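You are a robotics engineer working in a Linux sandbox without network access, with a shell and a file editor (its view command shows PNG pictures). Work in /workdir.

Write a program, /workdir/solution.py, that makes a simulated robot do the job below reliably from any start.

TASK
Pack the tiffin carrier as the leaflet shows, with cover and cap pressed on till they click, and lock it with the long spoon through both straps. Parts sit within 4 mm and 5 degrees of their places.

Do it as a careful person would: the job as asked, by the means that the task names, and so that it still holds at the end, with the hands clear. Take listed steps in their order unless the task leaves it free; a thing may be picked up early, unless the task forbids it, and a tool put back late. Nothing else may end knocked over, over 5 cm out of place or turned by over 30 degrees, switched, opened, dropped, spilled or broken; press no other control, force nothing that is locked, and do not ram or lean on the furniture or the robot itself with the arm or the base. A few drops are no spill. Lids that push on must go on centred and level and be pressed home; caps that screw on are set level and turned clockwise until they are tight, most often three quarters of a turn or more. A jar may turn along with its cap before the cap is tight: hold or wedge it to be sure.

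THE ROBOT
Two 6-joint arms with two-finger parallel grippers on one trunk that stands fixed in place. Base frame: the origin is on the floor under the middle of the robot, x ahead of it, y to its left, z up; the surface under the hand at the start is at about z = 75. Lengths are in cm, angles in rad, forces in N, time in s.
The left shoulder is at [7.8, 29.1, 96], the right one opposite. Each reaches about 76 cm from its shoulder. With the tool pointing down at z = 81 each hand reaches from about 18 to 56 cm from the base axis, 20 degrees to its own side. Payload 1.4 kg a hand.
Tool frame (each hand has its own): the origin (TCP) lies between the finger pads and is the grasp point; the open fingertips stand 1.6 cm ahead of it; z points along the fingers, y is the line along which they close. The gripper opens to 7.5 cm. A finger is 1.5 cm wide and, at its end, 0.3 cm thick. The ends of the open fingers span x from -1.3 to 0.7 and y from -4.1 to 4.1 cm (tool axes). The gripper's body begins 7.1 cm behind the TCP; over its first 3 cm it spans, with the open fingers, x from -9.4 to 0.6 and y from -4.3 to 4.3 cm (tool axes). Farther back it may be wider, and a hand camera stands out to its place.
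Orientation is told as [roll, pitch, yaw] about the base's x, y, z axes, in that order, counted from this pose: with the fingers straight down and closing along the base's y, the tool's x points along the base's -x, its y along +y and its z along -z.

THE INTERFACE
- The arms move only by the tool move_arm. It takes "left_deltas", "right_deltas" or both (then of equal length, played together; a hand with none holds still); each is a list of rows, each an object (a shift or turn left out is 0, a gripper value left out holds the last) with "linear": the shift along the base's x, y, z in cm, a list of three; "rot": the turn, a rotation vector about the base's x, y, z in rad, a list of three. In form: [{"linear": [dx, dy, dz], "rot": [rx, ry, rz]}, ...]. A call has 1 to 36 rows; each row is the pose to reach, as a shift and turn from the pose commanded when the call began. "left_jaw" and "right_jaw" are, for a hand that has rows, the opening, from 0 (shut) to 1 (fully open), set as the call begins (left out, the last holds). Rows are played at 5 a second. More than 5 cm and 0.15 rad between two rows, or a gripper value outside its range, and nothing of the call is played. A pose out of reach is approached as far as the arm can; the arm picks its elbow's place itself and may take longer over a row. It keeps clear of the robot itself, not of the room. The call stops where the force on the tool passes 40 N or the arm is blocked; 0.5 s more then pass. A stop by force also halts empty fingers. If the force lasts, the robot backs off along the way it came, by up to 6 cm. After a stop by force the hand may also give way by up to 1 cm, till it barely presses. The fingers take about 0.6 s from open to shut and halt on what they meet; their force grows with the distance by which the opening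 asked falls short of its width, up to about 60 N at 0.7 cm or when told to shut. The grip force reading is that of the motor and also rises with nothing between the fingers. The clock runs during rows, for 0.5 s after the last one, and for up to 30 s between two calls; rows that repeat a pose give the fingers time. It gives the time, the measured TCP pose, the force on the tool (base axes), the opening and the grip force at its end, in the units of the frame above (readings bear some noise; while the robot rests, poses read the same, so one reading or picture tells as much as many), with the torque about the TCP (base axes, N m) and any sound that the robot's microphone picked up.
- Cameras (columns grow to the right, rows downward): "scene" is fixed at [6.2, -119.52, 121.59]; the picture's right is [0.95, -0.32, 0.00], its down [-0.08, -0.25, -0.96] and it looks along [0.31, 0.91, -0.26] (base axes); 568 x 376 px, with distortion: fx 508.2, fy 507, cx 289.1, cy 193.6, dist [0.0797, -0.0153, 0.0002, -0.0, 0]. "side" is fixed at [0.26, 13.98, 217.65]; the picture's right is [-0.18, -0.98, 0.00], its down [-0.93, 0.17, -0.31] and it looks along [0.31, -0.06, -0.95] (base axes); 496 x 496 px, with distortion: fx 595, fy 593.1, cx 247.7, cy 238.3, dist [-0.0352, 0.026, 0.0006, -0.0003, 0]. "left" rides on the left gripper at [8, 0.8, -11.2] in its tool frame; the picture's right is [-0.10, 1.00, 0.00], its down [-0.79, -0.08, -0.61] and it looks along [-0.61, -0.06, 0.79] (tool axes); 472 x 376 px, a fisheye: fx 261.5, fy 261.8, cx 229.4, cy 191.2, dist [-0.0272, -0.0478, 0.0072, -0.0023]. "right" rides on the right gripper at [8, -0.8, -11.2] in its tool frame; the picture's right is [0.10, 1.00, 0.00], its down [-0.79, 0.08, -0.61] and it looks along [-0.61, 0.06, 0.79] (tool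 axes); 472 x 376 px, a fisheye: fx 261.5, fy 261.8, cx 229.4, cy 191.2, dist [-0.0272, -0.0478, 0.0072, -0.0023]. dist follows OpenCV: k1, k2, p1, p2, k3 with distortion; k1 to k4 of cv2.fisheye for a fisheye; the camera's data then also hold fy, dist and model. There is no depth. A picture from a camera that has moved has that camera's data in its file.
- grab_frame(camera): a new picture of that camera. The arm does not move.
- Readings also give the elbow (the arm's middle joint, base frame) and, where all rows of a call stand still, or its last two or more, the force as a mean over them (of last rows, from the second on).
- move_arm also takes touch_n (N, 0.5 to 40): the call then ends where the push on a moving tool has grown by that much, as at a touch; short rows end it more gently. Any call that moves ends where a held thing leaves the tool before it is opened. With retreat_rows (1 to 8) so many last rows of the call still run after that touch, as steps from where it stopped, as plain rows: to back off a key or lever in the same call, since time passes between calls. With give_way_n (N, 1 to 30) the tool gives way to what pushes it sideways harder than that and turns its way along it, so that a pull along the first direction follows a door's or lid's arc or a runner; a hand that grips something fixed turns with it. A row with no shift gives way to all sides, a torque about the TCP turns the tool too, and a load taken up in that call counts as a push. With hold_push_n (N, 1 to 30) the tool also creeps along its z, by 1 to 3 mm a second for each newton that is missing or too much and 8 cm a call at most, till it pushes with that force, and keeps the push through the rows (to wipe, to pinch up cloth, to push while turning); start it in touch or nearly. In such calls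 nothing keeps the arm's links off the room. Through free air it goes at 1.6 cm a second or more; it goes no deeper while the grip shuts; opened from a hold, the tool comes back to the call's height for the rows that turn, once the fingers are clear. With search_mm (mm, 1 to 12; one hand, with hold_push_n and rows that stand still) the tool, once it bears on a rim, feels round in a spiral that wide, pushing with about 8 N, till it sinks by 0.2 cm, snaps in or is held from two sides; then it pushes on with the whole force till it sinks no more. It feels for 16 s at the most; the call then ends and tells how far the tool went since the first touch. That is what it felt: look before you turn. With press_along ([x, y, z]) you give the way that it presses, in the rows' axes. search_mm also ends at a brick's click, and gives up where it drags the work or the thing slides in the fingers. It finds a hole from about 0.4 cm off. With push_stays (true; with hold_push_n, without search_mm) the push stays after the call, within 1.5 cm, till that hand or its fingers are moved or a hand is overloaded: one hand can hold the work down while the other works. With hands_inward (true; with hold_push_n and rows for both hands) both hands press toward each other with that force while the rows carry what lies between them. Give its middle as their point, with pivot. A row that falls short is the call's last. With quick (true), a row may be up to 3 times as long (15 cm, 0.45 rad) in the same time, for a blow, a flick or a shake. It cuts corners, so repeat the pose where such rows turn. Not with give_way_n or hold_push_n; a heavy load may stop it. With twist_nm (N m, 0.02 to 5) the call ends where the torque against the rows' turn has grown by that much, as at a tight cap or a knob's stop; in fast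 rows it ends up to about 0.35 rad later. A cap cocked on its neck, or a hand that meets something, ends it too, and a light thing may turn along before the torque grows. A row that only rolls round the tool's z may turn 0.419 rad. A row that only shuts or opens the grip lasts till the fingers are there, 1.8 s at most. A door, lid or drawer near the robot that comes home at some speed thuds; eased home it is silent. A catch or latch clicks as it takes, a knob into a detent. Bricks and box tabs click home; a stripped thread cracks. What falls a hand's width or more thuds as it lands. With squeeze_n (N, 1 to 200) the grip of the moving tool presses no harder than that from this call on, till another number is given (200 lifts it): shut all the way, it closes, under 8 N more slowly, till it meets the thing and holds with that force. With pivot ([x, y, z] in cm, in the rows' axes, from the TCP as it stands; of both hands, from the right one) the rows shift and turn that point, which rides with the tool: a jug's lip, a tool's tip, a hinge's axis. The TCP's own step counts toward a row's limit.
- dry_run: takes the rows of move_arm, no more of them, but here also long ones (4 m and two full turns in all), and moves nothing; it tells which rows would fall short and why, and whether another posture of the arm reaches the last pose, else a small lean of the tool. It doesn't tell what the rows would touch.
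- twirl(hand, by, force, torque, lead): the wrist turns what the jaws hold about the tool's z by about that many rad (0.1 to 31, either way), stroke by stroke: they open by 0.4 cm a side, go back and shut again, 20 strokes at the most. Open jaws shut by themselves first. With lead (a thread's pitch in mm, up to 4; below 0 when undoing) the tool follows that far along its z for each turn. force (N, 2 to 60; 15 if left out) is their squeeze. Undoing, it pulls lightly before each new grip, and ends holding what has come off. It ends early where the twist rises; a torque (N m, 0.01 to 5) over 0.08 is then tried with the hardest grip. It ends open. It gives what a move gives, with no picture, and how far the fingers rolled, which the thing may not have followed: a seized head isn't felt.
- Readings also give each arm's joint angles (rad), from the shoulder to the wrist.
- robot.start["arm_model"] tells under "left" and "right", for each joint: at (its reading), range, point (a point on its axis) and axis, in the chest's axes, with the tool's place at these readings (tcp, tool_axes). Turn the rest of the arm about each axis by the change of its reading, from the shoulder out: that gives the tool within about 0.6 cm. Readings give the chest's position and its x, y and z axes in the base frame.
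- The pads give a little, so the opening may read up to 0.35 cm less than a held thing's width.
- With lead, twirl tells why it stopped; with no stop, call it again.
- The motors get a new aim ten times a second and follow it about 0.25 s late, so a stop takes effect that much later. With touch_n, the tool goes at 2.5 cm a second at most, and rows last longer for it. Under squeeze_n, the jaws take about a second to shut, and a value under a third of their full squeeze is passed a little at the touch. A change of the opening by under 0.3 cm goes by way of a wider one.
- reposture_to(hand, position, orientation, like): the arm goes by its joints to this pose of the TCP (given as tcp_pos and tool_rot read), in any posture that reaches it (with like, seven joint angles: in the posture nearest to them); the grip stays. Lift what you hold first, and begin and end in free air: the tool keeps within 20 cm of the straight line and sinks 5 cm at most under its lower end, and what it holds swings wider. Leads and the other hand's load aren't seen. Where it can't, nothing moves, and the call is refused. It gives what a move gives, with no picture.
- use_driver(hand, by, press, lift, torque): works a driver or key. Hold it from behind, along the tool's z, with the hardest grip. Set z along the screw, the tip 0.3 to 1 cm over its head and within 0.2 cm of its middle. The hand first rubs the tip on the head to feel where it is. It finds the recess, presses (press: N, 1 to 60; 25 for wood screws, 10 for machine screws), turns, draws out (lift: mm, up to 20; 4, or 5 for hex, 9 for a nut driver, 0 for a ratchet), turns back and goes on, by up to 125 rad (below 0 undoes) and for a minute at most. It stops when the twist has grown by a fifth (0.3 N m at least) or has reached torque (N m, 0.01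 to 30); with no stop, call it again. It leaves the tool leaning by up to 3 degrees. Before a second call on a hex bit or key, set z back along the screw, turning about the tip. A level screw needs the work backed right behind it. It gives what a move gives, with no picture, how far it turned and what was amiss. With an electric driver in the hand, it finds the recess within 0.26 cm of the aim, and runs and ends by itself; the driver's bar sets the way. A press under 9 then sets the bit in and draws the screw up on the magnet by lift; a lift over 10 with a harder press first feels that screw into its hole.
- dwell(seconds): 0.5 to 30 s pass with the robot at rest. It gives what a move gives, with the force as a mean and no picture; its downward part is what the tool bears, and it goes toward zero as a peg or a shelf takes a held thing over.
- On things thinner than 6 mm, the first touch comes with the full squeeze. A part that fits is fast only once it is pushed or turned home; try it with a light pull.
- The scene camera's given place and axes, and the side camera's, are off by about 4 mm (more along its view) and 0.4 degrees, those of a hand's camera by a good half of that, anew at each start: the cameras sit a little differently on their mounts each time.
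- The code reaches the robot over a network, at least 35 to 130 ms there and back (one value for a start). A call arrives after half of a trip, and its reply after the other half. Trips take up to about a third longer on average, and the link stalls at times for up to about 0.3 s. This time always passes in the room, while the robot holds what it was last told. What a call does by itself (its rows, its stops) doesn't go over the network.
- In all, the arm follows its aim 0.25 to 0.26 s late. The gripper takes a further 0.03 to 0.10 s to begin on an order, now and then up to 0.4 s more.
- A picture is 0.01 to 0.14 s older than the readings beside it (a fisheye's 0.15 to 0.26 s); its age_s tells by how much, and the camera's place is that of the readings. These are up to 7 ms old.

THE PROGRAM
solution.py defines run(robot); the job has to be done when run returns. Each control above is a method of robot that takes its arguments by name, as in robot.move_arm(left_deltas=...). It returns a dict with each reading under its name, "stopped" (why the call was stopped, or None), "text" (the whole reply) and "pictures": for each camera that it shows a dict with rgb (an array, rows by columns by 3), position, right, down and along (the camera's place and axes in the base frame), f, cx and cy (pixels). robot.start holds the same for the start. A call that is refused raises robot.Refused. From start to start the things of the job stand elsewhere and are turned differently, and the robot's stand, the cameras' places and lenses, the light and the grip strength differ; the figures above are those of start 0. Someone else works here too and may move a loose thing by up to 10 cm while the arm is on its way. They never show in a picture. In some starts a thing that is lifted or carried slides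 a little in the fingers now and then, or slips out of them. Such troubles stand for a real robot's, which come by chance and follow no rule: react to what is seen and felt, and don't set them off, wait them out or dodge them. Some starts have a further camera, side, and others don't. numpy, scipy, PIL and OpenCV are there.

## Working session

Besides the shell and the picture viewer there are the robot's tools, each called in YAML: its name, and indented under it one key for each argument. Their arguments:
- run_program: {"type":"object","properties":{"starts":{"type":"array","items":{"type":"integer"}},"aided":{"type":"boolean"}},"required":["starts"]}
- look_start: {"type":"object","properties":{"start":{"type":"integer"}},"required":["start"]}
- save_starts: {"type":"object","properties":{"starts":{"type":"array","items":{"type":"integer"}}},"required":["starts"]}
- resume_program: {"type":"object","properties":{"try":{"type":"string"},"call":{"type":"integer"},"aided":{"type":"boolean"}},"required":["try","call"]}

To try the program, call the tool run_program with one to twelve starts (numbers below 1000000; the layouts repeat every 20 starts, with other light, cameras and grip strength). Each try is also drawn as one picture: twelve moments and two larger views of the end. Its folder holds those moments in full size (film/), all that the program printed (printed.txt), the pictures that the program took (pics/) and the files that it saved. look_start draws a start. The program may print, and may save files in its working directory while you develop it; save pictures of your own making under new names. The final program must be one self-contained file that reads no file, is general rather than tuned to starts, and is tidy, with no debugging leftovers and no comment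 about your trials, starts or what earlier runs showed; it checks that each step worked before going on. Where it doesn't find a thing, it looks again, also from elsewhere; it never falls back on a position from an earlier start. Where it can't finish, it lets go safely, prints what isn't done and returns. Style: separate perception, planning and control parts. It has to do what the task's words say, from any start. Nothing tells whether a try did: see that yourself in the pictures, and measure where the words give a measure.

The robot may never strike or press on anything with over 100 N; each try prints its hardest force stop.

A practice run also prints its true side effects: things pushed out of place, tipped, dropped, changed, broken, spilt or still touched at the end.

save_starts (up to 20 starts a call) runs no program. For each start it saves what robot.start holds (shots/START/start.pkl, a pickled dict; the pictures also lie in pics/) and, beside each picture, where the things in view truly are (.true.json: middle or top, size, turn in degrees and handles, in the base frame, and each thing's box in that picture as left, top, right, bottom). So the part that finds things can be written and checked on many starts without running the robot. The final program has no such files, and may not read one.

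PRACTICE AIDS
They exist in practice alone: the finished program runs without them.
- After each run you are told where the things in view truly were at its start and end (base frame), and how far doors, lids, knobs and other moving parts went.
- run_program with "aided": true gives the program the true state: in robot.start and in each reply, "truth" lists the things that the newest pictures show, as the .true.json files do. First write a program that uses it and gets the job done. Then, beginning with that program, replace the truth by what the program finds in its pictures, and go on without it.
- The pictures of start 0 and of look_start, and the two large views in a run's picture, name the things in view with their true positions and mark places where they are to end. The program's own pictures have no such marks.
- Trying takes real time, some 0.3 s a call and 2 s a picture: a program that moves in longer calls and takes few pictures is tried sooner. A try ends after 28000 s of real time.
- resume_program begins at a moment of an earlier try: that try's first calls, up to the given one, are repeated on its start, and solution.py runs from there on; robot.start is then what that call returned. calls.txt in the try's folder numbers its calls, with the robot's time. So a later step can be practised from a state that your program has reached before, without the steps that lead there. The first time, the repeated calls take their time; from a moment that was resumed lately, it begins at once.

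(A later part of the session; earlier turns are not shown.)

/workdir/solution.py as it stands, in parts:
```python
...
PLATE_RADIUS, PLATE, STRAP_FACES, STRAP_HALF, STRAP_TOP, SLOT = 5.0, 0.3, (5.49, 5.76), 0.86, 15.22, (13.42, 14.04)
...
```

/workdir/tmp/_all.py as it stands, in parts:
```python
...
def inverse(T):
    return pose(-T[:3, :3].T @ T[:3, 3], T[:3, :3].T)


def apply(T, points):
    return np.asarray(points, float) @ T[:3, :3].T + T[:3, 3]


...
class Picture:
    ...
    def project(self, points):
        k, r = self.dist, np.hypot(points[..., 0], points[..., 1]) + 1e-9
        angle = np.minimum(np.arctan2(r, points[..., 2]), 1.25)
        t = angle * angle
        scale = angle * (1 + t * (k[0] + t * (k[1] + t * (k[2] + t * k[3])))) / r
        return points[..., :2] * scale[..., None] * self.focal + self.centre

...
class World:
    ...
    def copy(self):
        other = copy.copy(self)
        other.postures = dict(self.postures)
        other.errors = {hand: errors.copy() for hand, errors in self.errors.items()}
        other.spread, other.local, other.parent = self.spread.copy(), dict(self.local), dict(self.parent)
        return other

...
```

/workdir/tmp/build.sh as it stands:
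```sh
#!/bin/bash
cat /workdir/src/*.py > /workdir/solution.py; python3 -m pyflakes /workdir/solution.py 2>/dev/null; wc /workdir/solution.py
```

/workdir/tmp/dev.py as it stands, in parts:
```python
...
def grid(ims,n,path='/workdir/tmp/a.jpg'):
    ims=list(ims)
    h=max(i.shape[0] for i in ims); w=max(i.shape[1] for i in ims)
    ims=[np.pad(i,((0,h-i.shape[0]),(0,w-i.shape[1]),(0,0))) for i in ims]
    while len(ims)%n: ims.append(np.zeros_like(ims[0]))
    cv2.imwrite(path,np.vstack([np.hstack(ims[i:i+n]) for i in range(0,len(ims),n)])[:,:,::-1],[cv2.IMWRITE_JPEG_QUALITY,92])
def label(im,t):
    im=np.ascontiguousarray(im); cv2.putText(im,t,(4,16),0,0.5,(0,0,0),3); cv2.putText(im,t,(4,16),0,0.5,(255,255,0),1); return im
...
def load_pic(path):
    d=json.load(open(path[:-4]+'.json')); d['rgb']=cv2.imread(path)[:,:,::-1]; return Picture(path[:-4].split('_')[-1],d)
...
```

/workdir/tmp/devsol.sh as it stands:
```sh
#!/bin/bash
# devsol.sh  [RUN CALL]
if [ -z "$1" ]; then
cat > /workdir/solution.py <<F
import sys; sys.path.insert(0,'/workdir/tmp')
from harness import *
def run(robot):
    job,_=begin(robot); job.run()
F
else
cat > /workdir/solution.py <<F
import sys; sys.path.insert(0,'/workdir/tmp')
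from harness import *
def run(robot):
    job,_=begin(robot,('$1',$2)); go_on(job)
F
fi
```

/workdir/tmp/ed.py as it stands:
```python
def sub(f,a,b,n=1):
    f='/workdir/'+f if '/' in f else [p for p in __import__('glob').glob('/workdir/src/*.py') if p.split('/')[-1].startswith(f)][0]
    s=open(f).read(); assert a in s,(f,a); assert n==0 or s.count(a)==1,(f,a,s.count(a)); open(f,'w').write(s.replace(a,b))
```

View /workdir/tmp/a.jpg

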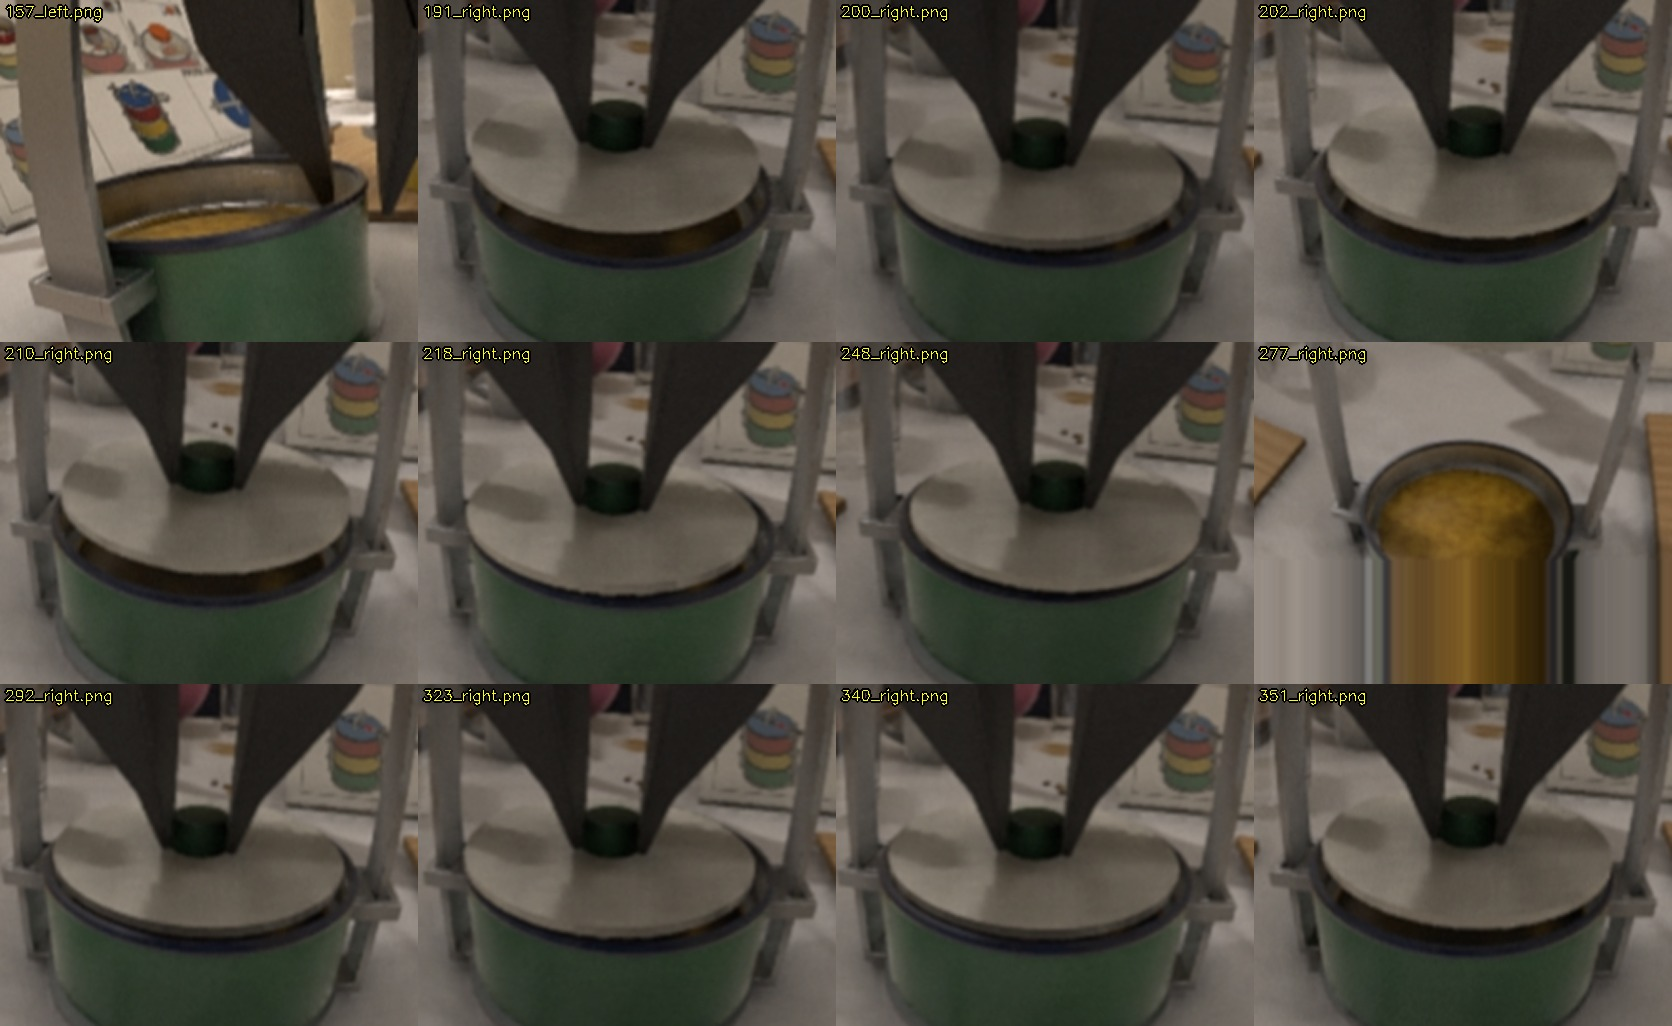

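```bash
cd /workdir/tmp; cat > e.py <<'E'
from ed import sub
sub('c_',"(1.44, 0, sum(SLOT) / 2))","(1.42, 0, sum(SLOT) / 2))")
E
python e.py; cd ..; sh tmp/build.sh; diff solution.py tmp/solution_048.py; mkdir -p tmp/src_051; cp src/*.py tmp/src_051/; cp solution.py tmp/solution_051.py
```

```text
  2950  18163 155354 /workdir/solution.py
489c489
< SEATS = {'cover': ('dal', (0, 0, 2.3)), 'pot': ('bread', (0, 0, 0.4)), 'cap': ('pot', (0, 0, 1.9)), 'spoon': ('frame', (1.42, 0, sum(SLOT) / 2)),
---
> SEATS = {'cover': ('dal', (0, 0, 2.3)), 'pot': ('bread', (0, 0, 0.4)), 'cap': ('pot', (0, 0, 1.9)), 'spoon': ('frame', (1.47, 0, sum(SLOT) / 2)),
1021,1025d1020
<     def sink_spoon(self):
<         """The spoon, let go of in the slots, has sunk onto their floors."""
<         local = self.local['spoon']
<         self.put('spoon', upright((*local[:2, 3], SLOT[0] + 0.13), yaw_of(local)), spread_of(0.18, 0.06, 0.012, 0.02), 'frame')
< 
2644,2645c2639,2640
<                 if not -0.14 < self.ahead() < 0.07:
<                     self.move(-0.04, 0.35)
---
>                 if abs(self.ahead()) > 0.12:
>                     self.move(0, 0.35)
2805,2806d2799
<         if name == 'spoon':
<             self.world.sink_spoon()
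```

run_program:
  starts: [96,97,98,99,100,101,102,103,104,105,107,108]

```text
start 96: the program ran to its end; ended at 915 s after 530 calls; force stops 0; side effects: none; picture: runs/051_start96/film.png
truly, at the start (base frame, cm): carrier frame middle [43.2, -6.9, 82.6], turned 71.0 degrees; dal tin middle [39.1, 10.4, 77.8], turned 44.0 degrees; rice tin middle [43.3, -28.5, 77.8], turned -179.0 degrees; bread tin middle [43.2, 28.4, 77.8], turned -89.0 degrees; pickle pot middle [44.5, 40.5, 76.3], turned 160.0 degrees; carrier lid middle [46.5, -44.9, 77.8], turned -166.0 degrees; locking spoon middle [58.0, -31.5, 76.9], turned -90.0 degrees; dal cover middle [55.6, 12.1, 76.5], turned -89.0 degrees; pot cap middle [55.3, 41.1, 75.5], turned 174.0 degrees; second tiffin board middle [52.0, -33.5, 76.0], turned -90.0 degrees; first tiffin board middle [49.0, 20.5, 75.4], turned -89.0 degrees
truly, at the end (base frame, cm): carrier frame middle [47.7, -1.8, 82.6], turned 113.0 degrees; dal tin middle [47.7, -1.8, 77.4], turned 113.0 degrees; rice tin middle [47.6, -1.9, 81.4], turned -67.0 degrees; bread tin middle [47.6, -1.7, 85.4], turned -67.0 degrees; pickle pot middle [47.6, -1.8, 85.1], turned 32.0 degrees; carrier lid middle [47.8, -1.7, 89.4], turned -67.0 degrees; locking spoon middle [48.2, -2.9, 88.3], turned -67.0 degrees; dal cover middle [47.7, -1.8, 78.4], turned -95.0 degrees; pot cap middle [47.6, -1.8, 86.2], turned 92.0 degrees; holder cap middle [40.4, -58.4, 76.4], turned -49.0 degrees; toothpick holder middle [42.8, -56.1, 76.4], turned -46.0 degrees; second tiffin board middle [52.0, -33.5, 76.0], turned -90.0 degrees; curry plate middle [44.6, -71.7, 76.4], turned -50.0 degrees
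The carrier is packed and locked.

start 97: the program ran to its end; ended at 958 s after 539 calls; force stops 0; side effects: none; picture: runs/051_start97/film.png
truly, at the start (base frame, cm): carrier frame middle [51.5, 2.7, 82.6], turned -89.0 degrees; dal tin middle [36.5, 24.3, 77.8], turned 151.0 degrees; rice tin middle [43.7, -13.1, 77.8], turned 75.0 degrees; bread tin middle [39.1, 45.7, 77.8], turned 26.0 degrees; pickle pot middle [50.5, 30.0, 77.1], turned -144.0 degrees; carrier lid middle [40.9, -29.8, 77.8], turned 151.0 degrees; locking spoon middle [56.5, -21.2, 76.9], turned -92.0 degrees; dal cover middle [51.5, 16.7, 76.5], turned -23.0 degrees; pot cap middle [35.4, 4.1, 75.5], turned 83.0 degrees; holder cap middle [35.4, -48.4, 76.4], turned -49.0 degrees; toothpick holder middle [37.8, -46.1, 76.4], turned -46.0 degrees; curry plate middle [39.6, -61.7, 76.4], turned -50.0 degrees; first tiffin board middle [45.8, 31.0, 75.4], turned -90.0 degrees; jug lid middle [58.2, -70.2, 97.0], turned 28.0 degrees; tumbler middle [63.0, 19.5, 79.6], turned -90.0 degrees; second tiffin board middle [50.5, -22.9, 76.0], turned -92.0 degrees
truly, at the end (base frame, cm): carrier frame middle [51.5, 2.7, 82.6], turned -89.0 degrees; dal tin middle [42.5, 24.4, 77.8], turned 90.0 degrees; rice tin middle [43.7, -13.1, 77.8], turned 75.0 degrees; bread tin middle [39.1, 45.7, 77.8], turned 26.0 degrees; pickle pot middle [50.5, 30.0, 77.1], turned -144.0 degrees; carrier lid middle [40.9, -29.8, 77.8], turned 151.0 degrees; locking spoon middle [56.5, -21.2, 76.9], turned -92.0 degrees; dal cover middle [51.5, 16.7, 76.5], turned -23.0 degrees; pot cap middle [35.4, 4.1, 75.5], turned 83.0 degrees; holder cap middle [35.4, -48.4, 76.4], turned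 -49.0 degrees; toothpick holder middle [37.8, -46.1, 76.4], turned -46.0 degrees; curry plate middle [39.6, -61.7, 76.4], turned -50.0 degrees; first tiffin board middle [45.8, 31.0, 75.4], turned -90.0 degrees; jug lid middle [58.2, -70.2, 97.0], turned 28.0 degrees; water jug middle [56.0, -71.4, 85.9], turned 28.0 degrees; second tiffin board middle [50.5, -22.9, 76.0], turned -92.0 degrees
Taking it up again: the dal does not go in
Taking it up again: the dal does not go in
Stopped: too many attempts
Not done: dal, cover, rice, bread, pot, cap, lid, spoon

start 98: the program ran to its end; ended at 954 s after 516 calls; force stops 0; side effects: none; picture: runs/051_start98/film.png
truly, at the start (base frame, cm): carrier frame middle [49.9, -12.4, 82.6], turned -92.0 degrees; dal tin middle [33.6, 12.6, 77.8], turned 30.0 degrees; rice tin middle [37.6, -27.1, 77.8], turned -95.0 degrees; bread tin middle [33.0, 30.4, 77.8], turned 74.0 degrees; pickle pot middle [42.5, -2.7, 76.3], turned -168.0 degrees; carrier lid middle [36.2, -46.8, 77.8], turned -95.0 degrees; locking spoon middle [48.7, -37.9, 76.9], turned -95.0 degrees; dal cover middle [32.6, -12.5, 75.7], turned 148.0 degrees; pot cap middle [47.6, 26.6, 76.3], turned 58.0 degrees; second tiffin board middle [42.5, -39.4, 76.0], turned -95.0 degrees; first tiffin board middle [40.5, 17.6, 75.4], turned -91.0 degrees; tumbler middle [58.0, 4.5, 79.6], turned -90.0 degrees; teaspoon middle [54.5, 18.0, 75.7], turned -84.0 degrees; toothpick holder middle [32.8, -61.1, 76.4], turned -46.0 degrees; leaflet middle [71.6, -34.6, 88.3], turned -93.0 degrees
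truly, at the end (base frame, cm): carrier frame middle [43.0, -4.4, 82.6], turned -67.0 degrees; dal tin middle [42.8, -4.4, 77.4], turned -67.0 degrees; rice tin middle [42.9, -4.4, 81.4], turned -67.0 degrees; bread tin middle [42.9, -4.3, 85.4], turned -67.0 degrees; pickle pot middle [43.0, -4.3, 85.1], turned -162.0 degrees; carrier lid middle [43.1, -4.5, 89.4], turned -67.0 degrees; locking spoon middle [43.5, -5.8, 88.3], turned -67.0 degrees; dal cover middle [42.8, -4.4, 78.4], turned 96.0 degrees; pot cap middle [43.0, -4.3, 86.2], turned 126.0 degrees; toothpick holder middle [32.8, -61.1, 76.4], turned -46.0 degrees; holder cap middle [30.4, -63.4, 76.4], turned -49.0 degrees; second tiffin board middle [42.5, -39.4, 76.0], turned -95.0 degrees; curry plate middle [34.6, -76.7, 76.4], turned -50.0 degrees; first tiffin board middle [40.5, 17.6, 75.4], turned -91.0 degrees
The carrier is packed and locked.

start 99: the program ran to its end; ended at 816 s after 432 calls; force stops 0; side effects: none; picture: runs/051_start99/film.png
truly, at the start (base frame, cm): carrier frame middle [47.9, 7.2, 82.6], turned -12.0 degrees; dal tin middle [27.6, 26.3, 77.8], turned 114.0 degrees; rice tin middle [28.1, -12.9, 77.8], turned 65.0 degrees; bread tin middle [26.9, 44.3, 77.8], turned -163.0 degrees; pickle pot middle [30.3, 11.8, 76.3], turned -106.0 degrees; carrier lid middle [34.4, -33.8, 77.8], turned -174.0 degrees; locking spoon middle [45.7, -21.2, 76.9], turned -91.0 degrees; dal cover middle [42.3, 22.5, 76.5], turned -90.0 degrees; pot cap middle [42.3, 46.7, 76.3], turned 93.0 degrees; first tiffin board middle [35.8, 31.0, 75.4], turned -90.0 degrees; second tiffin board middle [39.7, -23.1, 76.0], turned -91.0 degrees; teaspoon middle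 [49.5, 33.0, 75.7], turned -84.0 degrees; tumbler middle [53.0, 19.5, 79.6], turned -90.0 degrees; leaflet middle [63.2, -22.0, 88.3], turned -91.0 degrees; mug middle [66.5, 17.5, 79.7], turned 110.0 degrees; toothpick holder middle [27.9, -46.1, 76.4], turned -46.0 degrees
truly, at the end (base frame, cm): carrier frame middle [36.4, 2.3, 82.6], turned 90.0 degrees; dal tin middle [36.3, 2.4, 77.4], turned -90.0 degrees; rice tin middle [36.4, 2.2, 81.4], turned 90.0 degrees; bread tin middle [36.4, 2.4, 85.4], turned 89.0 degrees; pickle pot middle [36.5, 2.3, 85.1], turned -46.0 degrees; carrier lid middle [36.3, 2.2, 89.4], turned -90.0 degrees; locking spoon middle [36.5, 1.0, 88.3], turned -91.0 degrees; dal cover middle [36.3, 2.4, 78.4], turned -15.0 degrees; holder cap middle [25.5, -48.4, 76.4], turned -49.0 degrees; toothpick holder middle [27.9, -46.1, 76.4], turned -46.0 degrees; curry plate middle [29.6, -61.7, 76.4], turned -50.0 degrees; first tiffin board middle [35.8, 31.0, 75.4], turned -90.0 degrees; jug lid middle [48.2, -70.2, 97.0], turned 28.0 degrees; water jug middle [46.0, -71.4, 85.9], turned 28.0 degrees; second tiffin board middle [39.7, -23.1, 76.0], turned -91.0 degrees; teaspoon middle [49.5, 33.0, 75.7], turned -84.0 degrees
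The carrier is packed and locked.

start 100: the program ran to its end; ended at 891 s after 461 calls; force stops 0; side effects: none; picture: runs/051_start100/film.png
truly, at the start (base frame, cm): carrier frame middle [47.6, 3.5, 82.6], turned -116.0 degrees; dal tin middle [33.0, 21.8, 77.8], turned -93.0 degrees; rice tin middle [32.0, -16.4, 77.8], turned -171.0 degrees; bread tin middle [32.5, 36.7, 77.8], turned 92.0 degrees; pickle pot middle [45.6, 44.7, 77.1], turned 26.0 degrees; carrier lid middle [33.6, -33.9, 77.8], turned 73.0 degrees; locking spoon middle [48.0, -21.5, 76.9], turned -90.0 degrees; dal cover middle [33.1, 2.6, 75.7], turned 23.0 degrees; pot cap middle [42.5, 33.5, 76.3], turned -20.0 degrees; first tiffin board middle [39.2, 29.5, 75.4], turned -93.0 degrees; tumbler middle [58.0, 19.5, 79.6], turned -90.0 degrees; teaspoon middle [54.5, 33.0, 75.7], turned -84.0 degrees; second tiffin board middle [42.0, -23.5, 76.0], turned -90.0 degrees; mug middle [71.5, 17.5, 79.7], turned 110.0 degrees
truly, at the end (base frame, cm): carrier frame middle [39.1, 1.8, 82.6], turned -105.0 degrees; dal tin middle [39.1, 1.8, 77.4], turned -105.0 degrees; rice tin middle [39.1, 1.7, 81.4], turned -104.0 degrees; bread tin middle [39.0, 1.7, 85.4], turned -105.0 degrees; pickle pot middle [39.0, 1.6, 85.1], turned -78.0 degrees; carrier lid middle [39.3, 1.8, 89.4], turned 75.0 degrees; locking spoon middle [38.8, 0.6, 88.3], turned -106.0 degrees; dal cover middle [39.1, 1.8, 78.4], turned 143.0 degrees; pot cap middle [39.0, 1.6, 86.2], turned -125.0 degrees; holder cap middle [30.5, -48.4, 76.4], turned -49.0 degrees; toothpick holder middle [32.9, -46.1, 76.4], turned -46.0 degrees; curry plate middle [34.6, -61.7, 76.4], turned -50.0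 degrees; first tiffin board middle [39.2, 29.5, 75.4], turned -93.0 degrees; jug lid middle [53.2, -70.2, 97.0], turned 28.0 degrees; second tiffin board middle [42.0, -23.5, 76.0], turned -90.0 degrees; water jug middle [51.0, -71.4, 85.9], turned 28.0 degrees
Taking it up again: the frame is not where it was
The carrier is packed and locked.

start 101: the program ran to its end; ended at 950 s after 501 calls; force stops 0; side effects: none; picture: runs/051_start101/film.png
truly, at the start (base frame, cm): carrier frame middle [44.0, -6.3, 82.6], turned 14.0 degrees; dal tin middle [40.1, 13.0, 77.8], turned -90.0 degrees; rice tin middle [36.5, -22.6, 77.8], turned 155.0 degrees; bread tin middle [37.9, 31.3, 77.8], turned 144.0 degrees; pickle pot middle [51.1, 27.9, 77.1], turned -116.0 degrees; carrier lid middle [38.9, -42.0, 77.8], turned -24.0 degrees; locking spoon middle [52.9, -31.0, 76.9], turned -87.0 degrees; dal cover middle [52.3, 12.5, 76.5], turned -90.0 degrees; pot cap middle [50.1, 37.7, 76.1], turned -169.0 degrees; second tiffin board middle [47.0, -33.2, 76.0], turned -87.0 degrees; first tiffin board middle [45.8, 21.0, 75.4], turned -90.0 degrees; tumbler middle [63.0, 9.5, 79.6], turned -90.0 degrees
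truly, at the end (base frame, cm): carrier frame middle [44.5, -1.5, 82.6], turned -88.0 degrees; dal tin middle [44.4, -1.4, 77.4], turned -88.0 degrees; rice tin middle [44.4, -1.6, 81.4], turned -88.0 degrees; bread tin middle [44.4, -1.5, 85.4], turned 92.0 degrees; pickle pot middle [44.3, -1.6, 85.1], turned 167.0 degrees; carrier lid middle [44.5, -1.4, 89.4], turned -88.0 degrees; locking spoon middle [44.6, -3.0, 88.3], turned -88.0 degrees; dal cover middle [44.4, -1.4, 78.4], turned 3.0 degrees; pot cap middle [44.3, -1.6, 86.2], turned 178.0 degrees; holder cap middle [35.4, -58.4, 76.4], turned -49.0 degrees; toothpick holder middle [37.8, -56.1, 76.4], turned -46.0 degrees; second tiffin board middle [47.0, -33.2, 76.0], turned -87.0 degrees; curry plate middle [39.6, -71.7, 76.4], turned -50.0 degrees; first tiffin board middle [45.8, 21.0, 75.4], turned -90.0 degrees
Taking it up again: the left arm: out of reach
The carrier is packed and locked.

start 102: the program ran to its end; ended at 803 s after 432 calls; force stops 0; side effects: none; picture: runs/051_start102/film.png
truly, at the start (base frame, cm): carrier frame middle [54.4, 4.0, 82.6], turned -32.0 degrees; dal tin middle [41.9, 23.3, 77.8], turned 11.0 degrees; rice tin middle [39.6, -10.8, 77.8], turned -91.0 degrees; bread tin middle [40.2, 48.0, 77.8], turned -68.0 degrees; pickle pot middle [57.5, 52.3, 76.3], turned 177.0 degrees; carrier lid middle [46.1, -33.8, 77.8], turned 94.0 degrees; locking spoon middle [54.9, -21.3, 76.9], turned -85.0 degrees; dal cover middle [40.1, 5.4, 75.7], turned -82.0 degrees; pot cap middle [45.8, 35.1, 76.3], turned 117.0 degrees; holder cap middle [35.4, -48.4, 76.4], turned -49.0 degrees; toothpick holder middle [37.8, -46.1, 76.4],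 turned -46.0 degrees; first tiffin board middle [44.6, 32.5, 75.4], turned -89.0 degrees; curry plate middle [39.6, -61.7, 76.4], turned -50.0 degrees; second tiffin board middle [49.1, -23.9, 76.0], turned -85.0 degrees; teaspoon middle [59.5, 33.0, 75.7], turned -84.0 degrees; tumbler middle [63.0, 19.5, 79.6], turned -90.0 degrees
truly, at the end (base frame, cm): carrier frame middle [45.0, 3.5, 82.6], turned -89.0 degrees; dal tin middle [44.9, 3.5, 77.4], turned -89.0 degrees; rice tin middle [44.9, 3.5, 81.4], turned -89.0 degrees; bread tin middle [44.9, 3.5, 85.4], turned -89.0 degrees; pickle pot middle [44.9, 3.4, 85.1], turned 179.0 degrees; carrier lid middle [45.1, 3.5, 89.4], turned 91.0 degrees; locking spoon middle [45.1, 1.9, 88.3], turned -88.0 degrees; dal cover middle [44.9, 3.5, 78.4], turned -141.0 degrees; pot cap middle [44.9, 3.4, 86.2], turned 118.0 degrees; holder cap middle [35.4, -48.4, 76.4], turned -49.0 degrees; toothpick holder middle [37.8, -46.1, 76.4], turned -46.0 degrees; curry plate middle [39.6, -61.7, 76.4], turned -50.0 degrees; first tiffin board middle [44.6, 32.5, 75.4], turned -89.0 degrees; jug lid middle [58.2, -70.2, 97.0], turned 28.0 degrees; second tiffin board middle [49.1, -23.9, 76.0], turned -85.0 degrees; water jug middle [56.0, -71.4, 85.9], turned 28.0 degrees
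The carrier is packed and locked.

start 103: the program ran to its end; ended at 755 s after 412 calls; force stops 0; side effects: none; picture: runs/051_start103/film.png
truly, at the start (base frame, cm): carrier frame middle [42.2, 3.1, 82.6], turned -89.0 degrees; dal tin middle [40.1, 19.0, 77.8], turned 94.0 degrees; rice tin middle [31.3, -12.8, 77.8], turned -74.0 degrees; bread tin middle [30.1, 39.0, 77.8], turned -90.0 degrees; pickle pot middle [24.7, 28.9, 77.1], turned -159.0 degrees; carrier lid middle [31.3, -33.6, 77.8], turned 30.0 degrees; locking spoon middle [46.2, -21.3, 76.9], turned -84.0 degrees; dal cover middle [40.9, 33.3, 76.5], turned 178.0 degrees; pot cap middle [29.3, 3.8, 75.5], turned 52.0 degrees; second tiffin board middle [40.5, -24.0, 76.0], turned -84.0 degrees; first tiffin board middle [35.8, 31.0, 75.4], turned -90.0 degrees; tumbler middle [53.0, 19.5, 79.6], turned -90.0 degrees; teaspoon middle [49.5, 33.0, 75.7], turned -84.0 degrees; leaflet middle [66.0, -21.5, 88.3], turned -90.0 degrees; mug middle [66.5, 17.5, 79.7], turned 110.0 degrees; toothpick holder middle [27.8, -46.1, 76.4], turned -46.0 degrees
truly, at the end (base frame, cm): carrier frame middle [42.2, 3.1, 82.6], turned -89.0 degrees; dal tin middle [42.0, 3.2, 77.4], turned 91.0 degrees; rice tin middle [42.1, 3.2, 81.4], turned -88.0 degrees; bread tin middle [42.1, 3.2, 85.4], turned 91.0 degrees; pickle pot middle [42.1, 3.2, 85.1], turned 127.0 degrees; carrier lid middle [42.2, 3.1, 89.4], turned 91.0 degrees; locking spoon middle [42.1, 1.7, 88.3], turned -88.0 degrees; dal cover middle [42.0, 3.2, 78.4], turned -91.0 degrees; pot cap middle [42.1, 3.2, 86.2], turned 159.0 degrees; holder cap middle [25.4, -48.4, 76.4], turned -49.0 degrees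; toothpick holder middle [27.8, -46.1, 76.4], turned -46.0 degrees; curry plate middle [29.6, -61.7, 76.4], turned -50.0 degrees; first tiffin board middle [35.8, 31.0, 75.4], turned -90.0 degrees; jug lid middle [48.2, -70.2, 97.0], turned 28.0 degrees; water jug middle [46.0, -71.4, 85.9], turned 28.0 degrees; second tiffin board middle [40.5, -24.0, 76.0], turned -84.0 degrees
Taking it up again: stopped in row 16 (right hand): the held thing left the tool; the commanded pose is now the measured one
The carrier is packed and locked.

start 104: the program ran to its end; ended at 969 s after 513 calls; force stops 0; side effects: none; picture: runs/051_start104/film.png
truly, at the start (base frame, cm): carrier frame middle [41.9, -6.7, 82.6], turned 35.0 degrees; dal tin middle [32.7, 25.0, 77.8], turned -122.0 degrees; rice tin middle [34.3, -23.8, 77.8], turned -121.0 degrees; bread tin middle [40.4, 43.5, 77.0], turned -162.0 degrees; pickle pot middle [53.0, 36.4, 76.9], turned -14.0 degrees; carrier lid middle [35.0, -43.5, 77.8], turned 88.0 degrees; locking spoon middle [49.2, -32.8, 76.9], turned -95.0 degrees; dal cover middle [47.3, 12.5, 76.5], turned -90.0 degrees; pot cap middle [37.6, 7.7, 76.3], turned 153.0 degrees; first tiffin board middle [40.8, 21.0, 75.4], turned -90.0 degrees; second tiffin board middle [43.0, -34.2, 76.0], turned -95.0 degrees; tumbler middle [58.0, 9.5, 79.6], turned -90.0 degrees; teaspoon middle [54.5, 23.0, 75.7], turned -84.0 degrees
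truly, at the end (base frame, cm): carrier frame middle [39.6, -7.0, 82.6], turned 68.0 degrees; dal tin middle [39.5, -7.1, 77.4], turned -112.0 degrees; rice tin middle [39.5, -7.1, 81.4], turned -112.0 degrees; bread tin middle [39.5, -7.0, 85.4], turned 68.0 degrees; pickle pot middle [39.6, -7.1, 85.1], turned -32.0 degrees; carrier lid middle [39.7, -7.0, 89.4], turned 68.0 degrees; locking spoon middle [39.1, -8.5, 88.3], turned -112.0 degrees; dal cover middle [39.5, -7.1, 78.4], turned -22.0 degrees; pot cap middle [39.6, -7.1, 86.2], turned 70.0 degrees; toothpick holder middle [32.8, -56.1, 76.4], turned -46.0 degrees; holder cap middle [30.4, -58.4, 76.4], turned -49.0 degrees; second tiffin board middle [43.1, -34.2, 76.0], turned -95.0 degrees; curry plate middle [34.6, -71.7, 76.4], turned -50.0 degrees; first tiffin board middle [40.8, 21.0, 75.4], turned -90.0 degrees; jug lid middle [53.2, -80.2, 97.0], turned 28.0 degrees
The carrier is packed and locked.

start 105: the program ran to its end; ended at 936 s after 485 calls; force stops 0; side effects: none; picture: runs/051_start105/film.png
truly, at the start (base frame, cm): carrier frame middle [57.1, 0.1, 82.6], turned -109.0 degrees; dal tin middle [38.6, 18.0, 77.8], turned -92.0 degrees; rice tin middle [39.7, -0.6, 77.0], turned 18.0 degrees; bread tin middle [35.7, 35.9, 77.8], turned -46.0 degrees; pickle pot middle [49.2, 43.0, 76.8], turned -172.0 degrees; carrier lid middle [42.2, -38.0, 77.8], turned 33.0 degrees; locking spoon middle [55.4, -24.8, 76.9], turned -81.0 degrees; dal cover middle [50.8, 17.2, 76.5], turned -92.0 degrees; pot cap middle [58.3, 45.8, 75.5], turned -107.0 degrees; toothpick holder middle [37.8, -51.1, 76.4], turned -46.0 degrees; holder cap middle [35.4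, -53.4, 76.4], turned -49.0 degrees; first tiffin board middle [44.5, 25.9, 75.4], turned -92.0 degrees; second tiffin board middle [49.8, -27.7, 76.0], turned -81.0 degrees; curry plate middle [39.6, -66.7, 76.4], turned -50.0 degrees; teaspoon middle [59.5, 28.0, 75.7], turned -84.0 degrees; tumbler middle [63.0, 14.5, 79.6], turned -90.0 degrees
truly, at the end (base frame, cm): carrier frame middle [42.9, 2.4, 82.6], turned -69.0 degrees; dal tin middle [42.9, 2.3, 77.4], turned -69.0 degrees; rice tin middle [42.9, 2.3, 81.4], turned 110.0 degrees; bread tin middle [42.9, 2.5, 85.4], turned -70.0 degrees; pickle pot middle [42.9, 2.4, 85.1], turned -59.0 degrees; carrier lid middle [42.9, 2.3, 89.4], turned 111.0 degrees; locking spoon middle [43.4, 1.2, 88.3], turned -69.0 degrees; dal cover middle [42.9, 2.3, 78.4], turned 19.0 degrees; pot cap middle [42.9, 2.4, 86.2], turned -176.0 degrees; holder cap middle [35.4, -53.4, 76.4], turned -49.0 degrees; toothpick holder middle [37.8, -51.1, 76.4], turned -46.0 degrees; curry plate middle [39.6, -66.7, 76.4], turned -50.0 degrees; first tiffin board middle [44.5, 25.9, 75.4], turned -92.0 degrees; second tiffin board middle [49.8, -27.7, 76.0], turned -81.0 degrees; jug lid middle [58.2, -75.2, 97.0], turned 28.0 degrees
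Taking it up again: the frame is not where it was
The carrier is packed and locked.

start 107: the program ran to its end; ended at 841 s after 453 calls; force stops 0; side effects: none; picture: runs/051_start107/film.png
truly, at the start (base frame, cm): carrier frame middle [50.4, -14.5, 82.6], turned -131.0 degrees; dal tin middle [32.9, 2.5, 77.8], turned -153.0 degrees; rice tin middle [40.6, -28.7, 77.8], turned -179.0 degrees; bread tin middle [32.5, 27.9, 77.7], turned -114.0 degrees; pickle pot middle [51.0, 34.4, 76.3], turned -119.0 degrees; carrier lid middle [34.9, -51.5, 77.8], turned 104.0 degrees; locking spoon middle [49.7, -41.2, 76.9], turned -93.0 degrees; dal cover middle [33.3, -15.9, 75.7], turned 59.0 degrees; pot cap middle [45.7, 13.8, 76.3], turned 59.0 degrees; first tiffin board middle [40.8, 11.0, 75.4], turned -90.0 degrees; second tiffin board middle [43.6, -43.0, 76.0], turned -93.0 degrees; teaspoon middle [54.5, 13.0, 75.7], turned -84.0 degrees; tumbler middle [58.0, -0.5, 79.6], turned -90.0 degrees
truly, at the end (base frame, cm): carrier frame middle [45.3, -11.4, 82.6], turned -67.0 degrees; dal tin middle [45.1, -11.4, 77.4], turned 113.0 degrees; rice tin middle [45.2, -11.5, 81.4], turned -67.0 degrees; bread tin middle [45.2, -11.4, 85.4], turned 113.0 degrees; pickle pot middle [45.3, -11.4, 85.1], turned 114.0 degrees; carrier lid middle [45.3, -11.5, 89.4], turned 113.0 degrees; locking spoon middle [45.8, -12.9, 88.3], turned -67.0 degrees; dal cover middle [45.1, -11.4, 78.4], turned -37.0 degrees; pot cap middle [45.3, -11.4, 86.2], turned 21.0 degrees; second tiffin board middle [43.6, -43.0, 76.0], turned -93.0 degrees; toothpick holder middle [32.8, -66.1, 76.4], turned -46.0 degrees; holder cap middle [30.4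, -68.4, 76.4], turned -49.0 degrees
The carrier is packed and locked.

start 108: the program ran to its end; ended at 759 s after 403 calls; force stops 0; side effects: none; picture: runs/051_start108/film.png
truly, at the start (base frame, cm): carrier frame middle [55.4, -16.1, 82.6], turned -112.0 degrees; dal tin middle [39.7, 5.0, 77.8], turned -88.0 degrees; rice tin middle [37.3, -24.1, 77.5], turned -14.0 degrees; bread tin middle [40.4, 26.6, 77.8], turned 94.0 degrees; pickle pot middle [49.4, 13.5, 77.1], turned 119.0 degrees; carrier lid middle [40.6, -46.9, 77.8], turned -61.0 degrees; locking spoon middle [53.0, -41.5, 76.9], turned -90.0 degrees; dal cover middle [51.9, 4.9, 76.5], turned -88.0 degrees; pot cap middle [42.3, 16.2, 76.3], turned -123.0 degrees; second tiffin board middle [47.0, -43.5, 76.0], turned -90.0 degrees; first tiffin board middle [45.2, 13.2, 75.4], turned -88.0 degrees; tumbler middle [63.0, -0.5, 79.6], turned -90.0 degrees
truly, at the end (base frame, cm): carrier frame middle [43.5, -9.8, 82.6], turned -66.0 degrees; dal tin middle [43.4, -9.7, 77.4], turned -66.0 degrees; rice tin middle [43.5, -9.8, 81.4], turned -66.0 degrees; bread tin middle [43.5, -9.7, 85.4], turned 114.0 degrees; pickle pot middle [43.6, -9.7, 85.1], turned 97.0 degrees; carrier lid middle [43.6, -9.7, 89.4], turned -66.0 degrees; locking spoon middle [44.2, -11.3, 88.3], turned -66.0 degrees; dal cover middle [43.4, -9.7, 78.4], turned -80.0 degrees; pot cap middle [43.6, -9.7, 86.2], turned -146.0 degrees; toothpick holder middle [37.8, -66.1, 76.4], turned -46.0 degrees; second tiffin board middle [47.0, -43.5, 76.0], turned -90.0 degrees; holder cap middle [35.4, -68.4, 76.4], turned -49.0 degrees
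The carrier is packed and locked.
```

View /workdir/runs/051_start97/film.png

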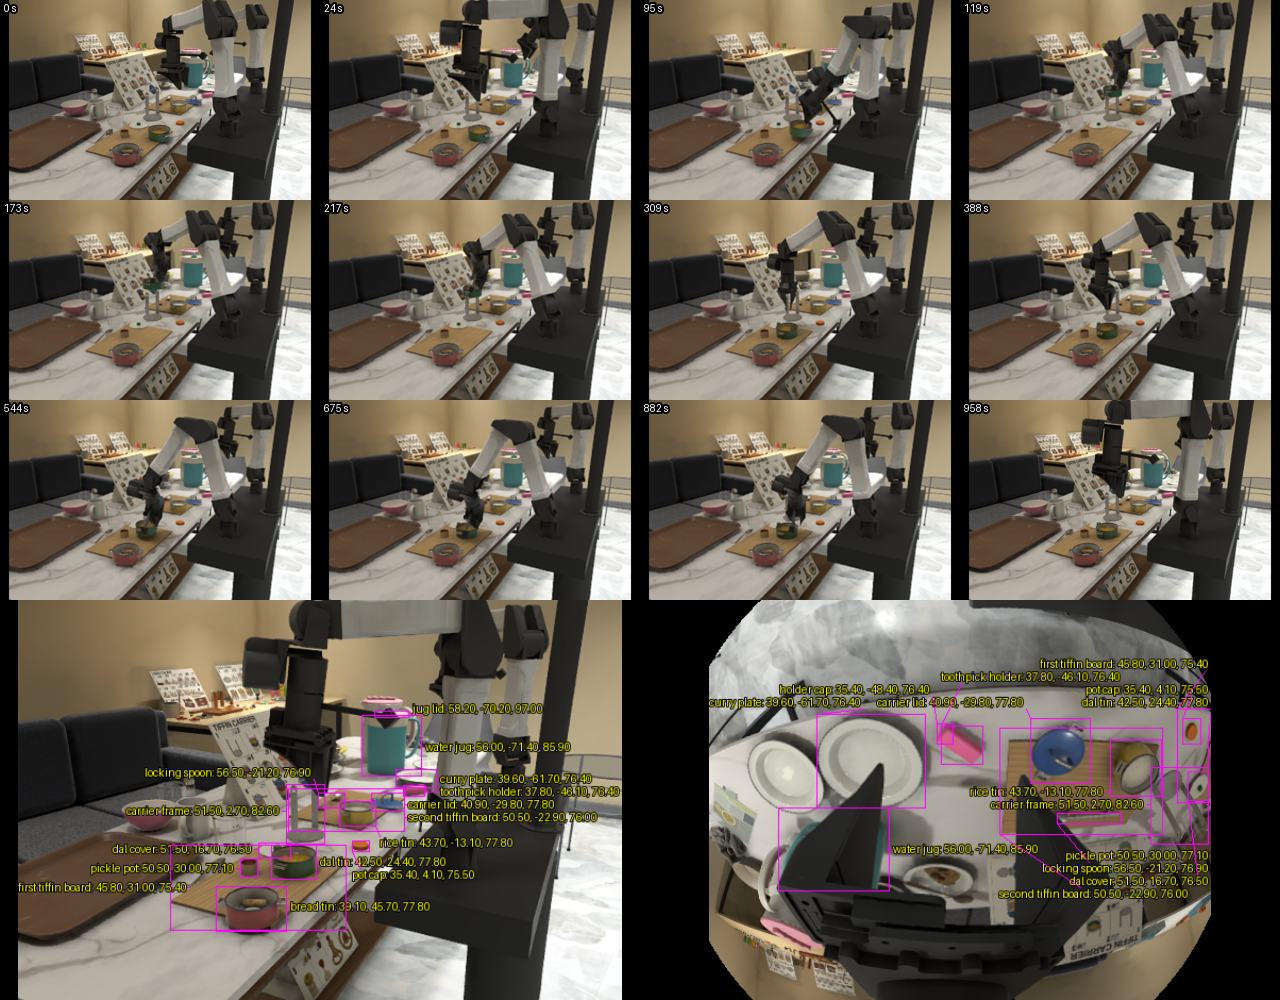

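```bash
cd /workdir; awk '{printf "%s", substr($4,1,1)}' runs/051_start97/calls.txt; echo; ls runs/051_start97/pics/*.png | sed 's/.*\///' | sort -n | sed 's/.png//; s/_left/l/; s/_right/r/' | tr '\n' ' '
```

```text
mmgmgmgmgmgmgmgmgmgmgdmdmmgmgmmmmgdmmgmgmgmgmgmmgmmgmgmgmgmgmgmgmgmgmgmgmmmmgmgmgmmmgmgmgmgmgmgmmmmmgmgmgmmgmgmgmgmgmmmgmgmgmmmdmmgmmmmgdmgdmgdmgmgmmmmgdmgmmmmgdmgdmgdmgmgmmmmgdmgmmmmgdmgdmgdmgmgmmmmgdmgmmmmgdmgdmgdmgmgmmmmgdmgmmmmgdmgdmgdmgmgmmmmmgdmgmmmmgdmgdmgdmgmgmmmmmgdmgmmmmgdmgdmgdmgmgmmmmmmgdmgmmmmgdmgdmgdmgmgmmmmmmgdmgmmmmgdmgdmgdmgmgmmmmgdmgmmmmgdmgdmgdmgmgmmmmmgdmgmmmmgdmgdmgdmgmgmmmmgdmgmmmmgdmgdmgdmgmgmmmmmmmmmgdmgmmmmgdmgdmgdmgmgmmmmmmgdmgmmmmgdmgdmgdmgmgmmmmgdmgmmmmgdmgdmgdmgmgmmmmgdmgmmmmgdmgdmgdmgmgmmmmmgdmgmmmmgmmdm
000l 000r 000_scene 000_side 004l 006l 009l 011l 014l 016r 018r 021r 024r 026r 035l 037l 044l 050l 052l 055l 057l 060l 063l 067l 069l 071l 074l 076l 078l 081l 083l 085l 088l 090l 096l 098l 100l 105l 107l 109l 112l 114l 116l 123l 125l 127l 131l 133l 135l 138l 140l 144l 146l 149l 157l 162l 166l 169l 172l 174l 180l 183l 189l 192l 196l 199l 201l 207l 210l 215l 219l 222l 225l 227l 233l 236l 241l 245l 248l 251l 253l 259l 262l 267l 270l 274l 277l 279l 285l 288l 294l 297l 300l 303l 306l 312l 315l 320l 324l 327l 330l 332l 339l 343l 348l 351l 354l 357l 360l 367l 370l 375l 379l 382l 385l 387l 392l 395l 401l 404l 407l 410l 412l 418l 421l 427l 430l 433l 436l 438l 444l 447l 452l 455l 458l 461l 463l 474l 477l 482l 485l 488l 492l 494l 501l 504l 509l 512l 515l 519l 521l 526l 529l 534l 537l 540l 543l 546l 551l 554l 559l 562l 565l 568l 570l 577l 580l 585l 
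```

```bash
cd /workdir/tmp; cat > z2.py <<'E'
from dev import *
run=sys.argv[1]; pt=eval(sys.argv[2]); ims=[]; w=int(sys.argv[3])
for n in sys.argv[4:]:
    f=glob.glob(f'/workdir/runs/{run}/pics/{int(n):03d}_*.png')[0]
    p=load_pic(f); px=p.project(apply(inverse(p.given),np.array([pt],float)))[0]
    im=cv2.getRectSubPix(np.clip(p.raw*1.1,0,255).astype(np.uint8),(w,int(w*.8)),tuple(map(float,px)))
    ims.append(label(cv2.resize(im,None,fx=520/w,fy=520/w,interpolation=cv2.INTER_CUBIC)[::-1,::-1].copy(),f.split('/')[-1]))
grid(ims,3)
E
python z2.py 051_start97 "(51.5,2.7,89)" 300 50 55 57 60 63 71 85 107 138; cd ..; bash tmp/devsol.sh
```

```text
(no output)
```

View /workdir/tmp/a.jpg

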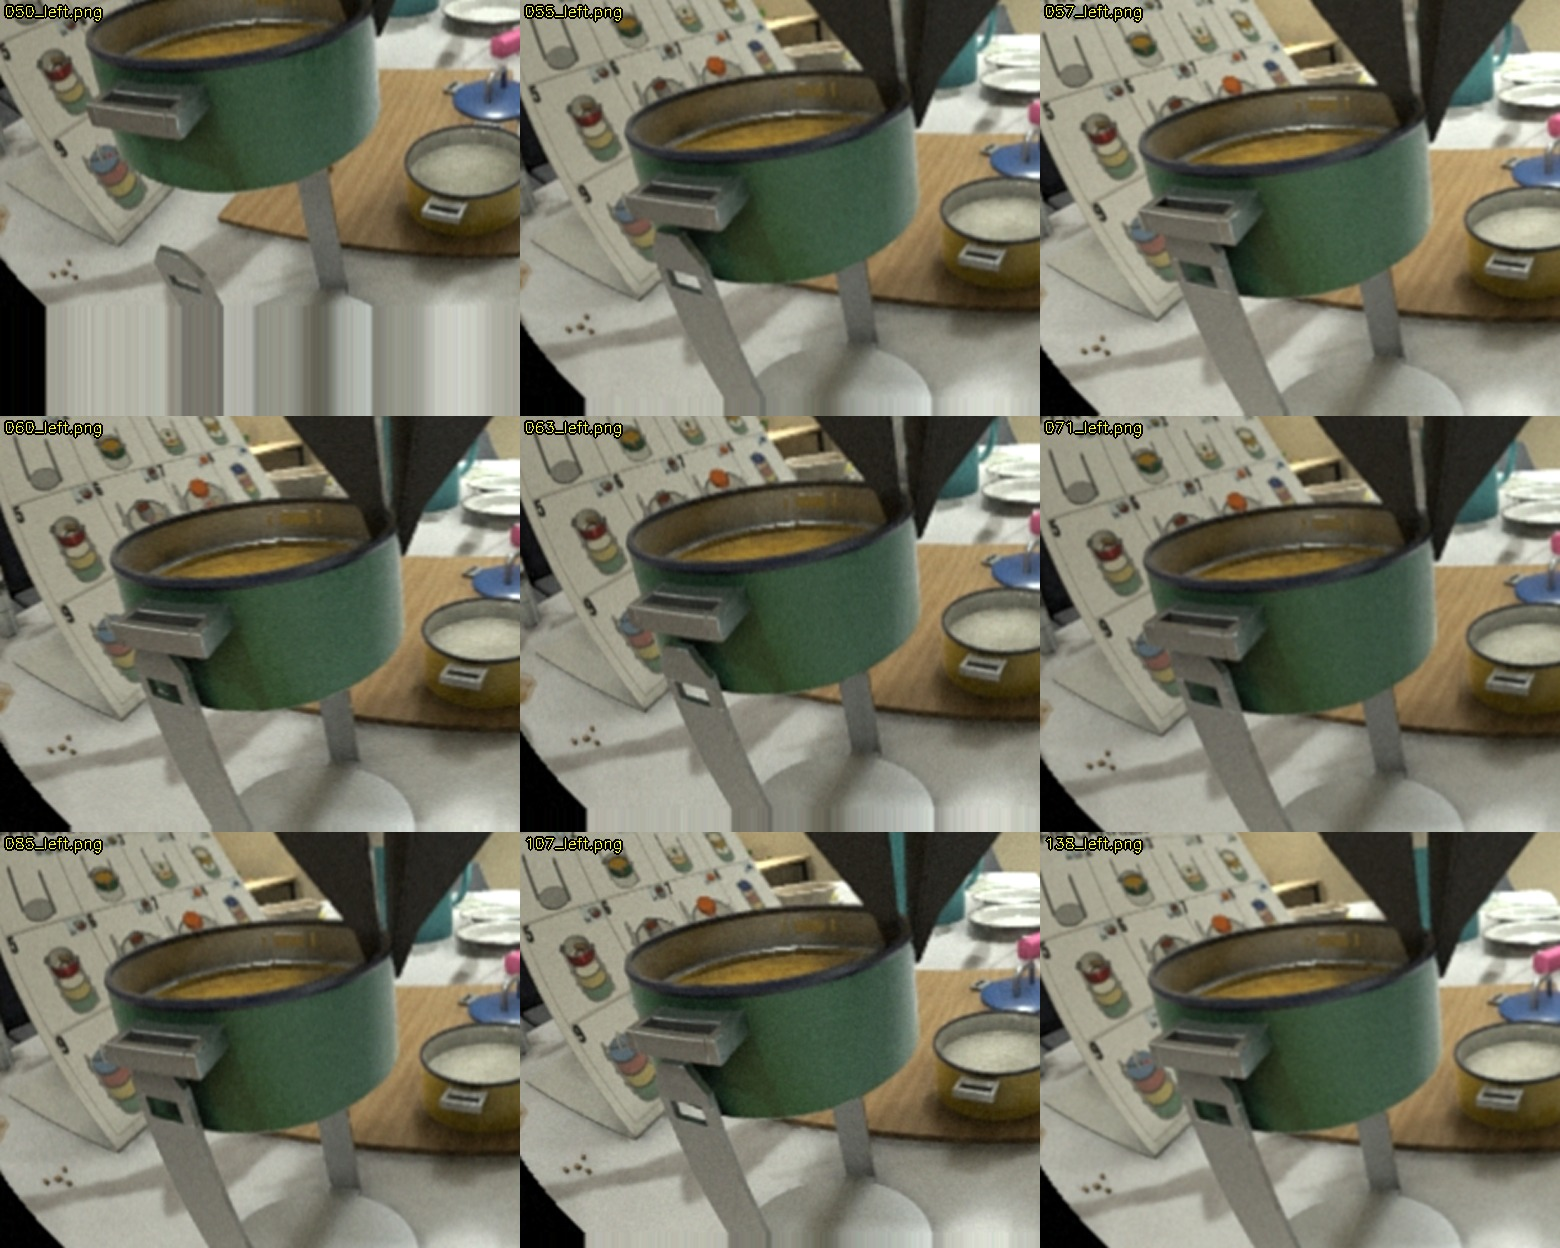

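run_program:
  starts: [97]
  aided: true

```text
start 97: the program ran to its end; ended at 692 s after 379 calls; force stops 0; side effects: none; picture: runs/052_start97/film.png
truly, at the start (base frame, cm): carrier frame middle [51.5, 2.7, 82.6], turned -89.0 degrees; dal tin middle [36.5, 24.3, 77.8], turned 151.0 degrees; rice tin middle [43.7, -13.1, 77.8], turned 75.0 degrees; bread tin middle [39.1, 45.7, 77.8], turned 26.0 degrees; pickle pot middle [50.5, 30.0, 77.1], turned -144.0 degrees; carrier lid middle [40.9, -29.8, 77.8], turned 151.0 degrees; locking spoon middle [56.5, -21.2, 76.9], turned -92.0 degrees; dal cover middle [51.5, 16.7, 76.5], turned -23.0 degrees; pot cap middle [35.4, 4.1, 75.5], turned 83.0 degrees; holder cap middle [35.4, -48.4, 76.4], turned -49.0 degrees; toothpick holder middle [37.8, -46.1, 76.4], turned -46.0 degrees; curry plate middle [39.6, -61.7, 76.4], turned -50.0 degrees; first tiffin board middle [45.8, 31.0, 75.4], turned -90.0 degrees; jug lid middle [58.2, -70.2, 97.0], turned 28.0 degrees; tumbler middle [63.0, 19.5, 79.6], turned -90.0 degrees; second tiffin board middle [50.5, -22.9, 76.0], turned -92.0 degrees
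truly, at the end (base frame, cm): carrier frame middle [51.3, 2.6, 82.6], turned -83.0 degrees; dal tin middle [51.2, 2.7, 77.4], turned 98.0 degrees; rice tin middle [51.2, 2.7, 81.4], turned 98.0 degrees; bread tin middle [51.3, 2.7, 85.4], turned -82.0 degrees; pickle pot middle [51.4, 2.7, 85.1], turned 136.0 degrees; carrier lid middle [51.4, 2.6, 89.4], turned 98.0 degrees; locking spoon middle [51.5, 1.2, 88.3], turned -83.0 degrees; dal cover middle [51.2, 2.7, 78.4], turned -29.0 degrees; pot cap middle [51.4, 2.7, 86.2], turned 30.0 degrees; holder cap middle [35.4, -48.4, 76.4], turned -49.0 degrees; toothpick holder middle [37.8, -46.1, 76.4], turned -46.0 degrees; curry plate middle [39.6, -61.7, 76.4], turned -50.0 degrees; first tiffin board middle [45.8, 31.0, 75.4], turned -90.0 degrees; jug lid middle [58.2, -70.2, 97.0], turned 28.0 degrees; second tiffin board middle [50.5, -22.9, 76.0], turned -92.0 degrees; water jug middle [56.0, -71.4, 85.9], turned 28.0 degrees
The carrier is packed and locked.
```

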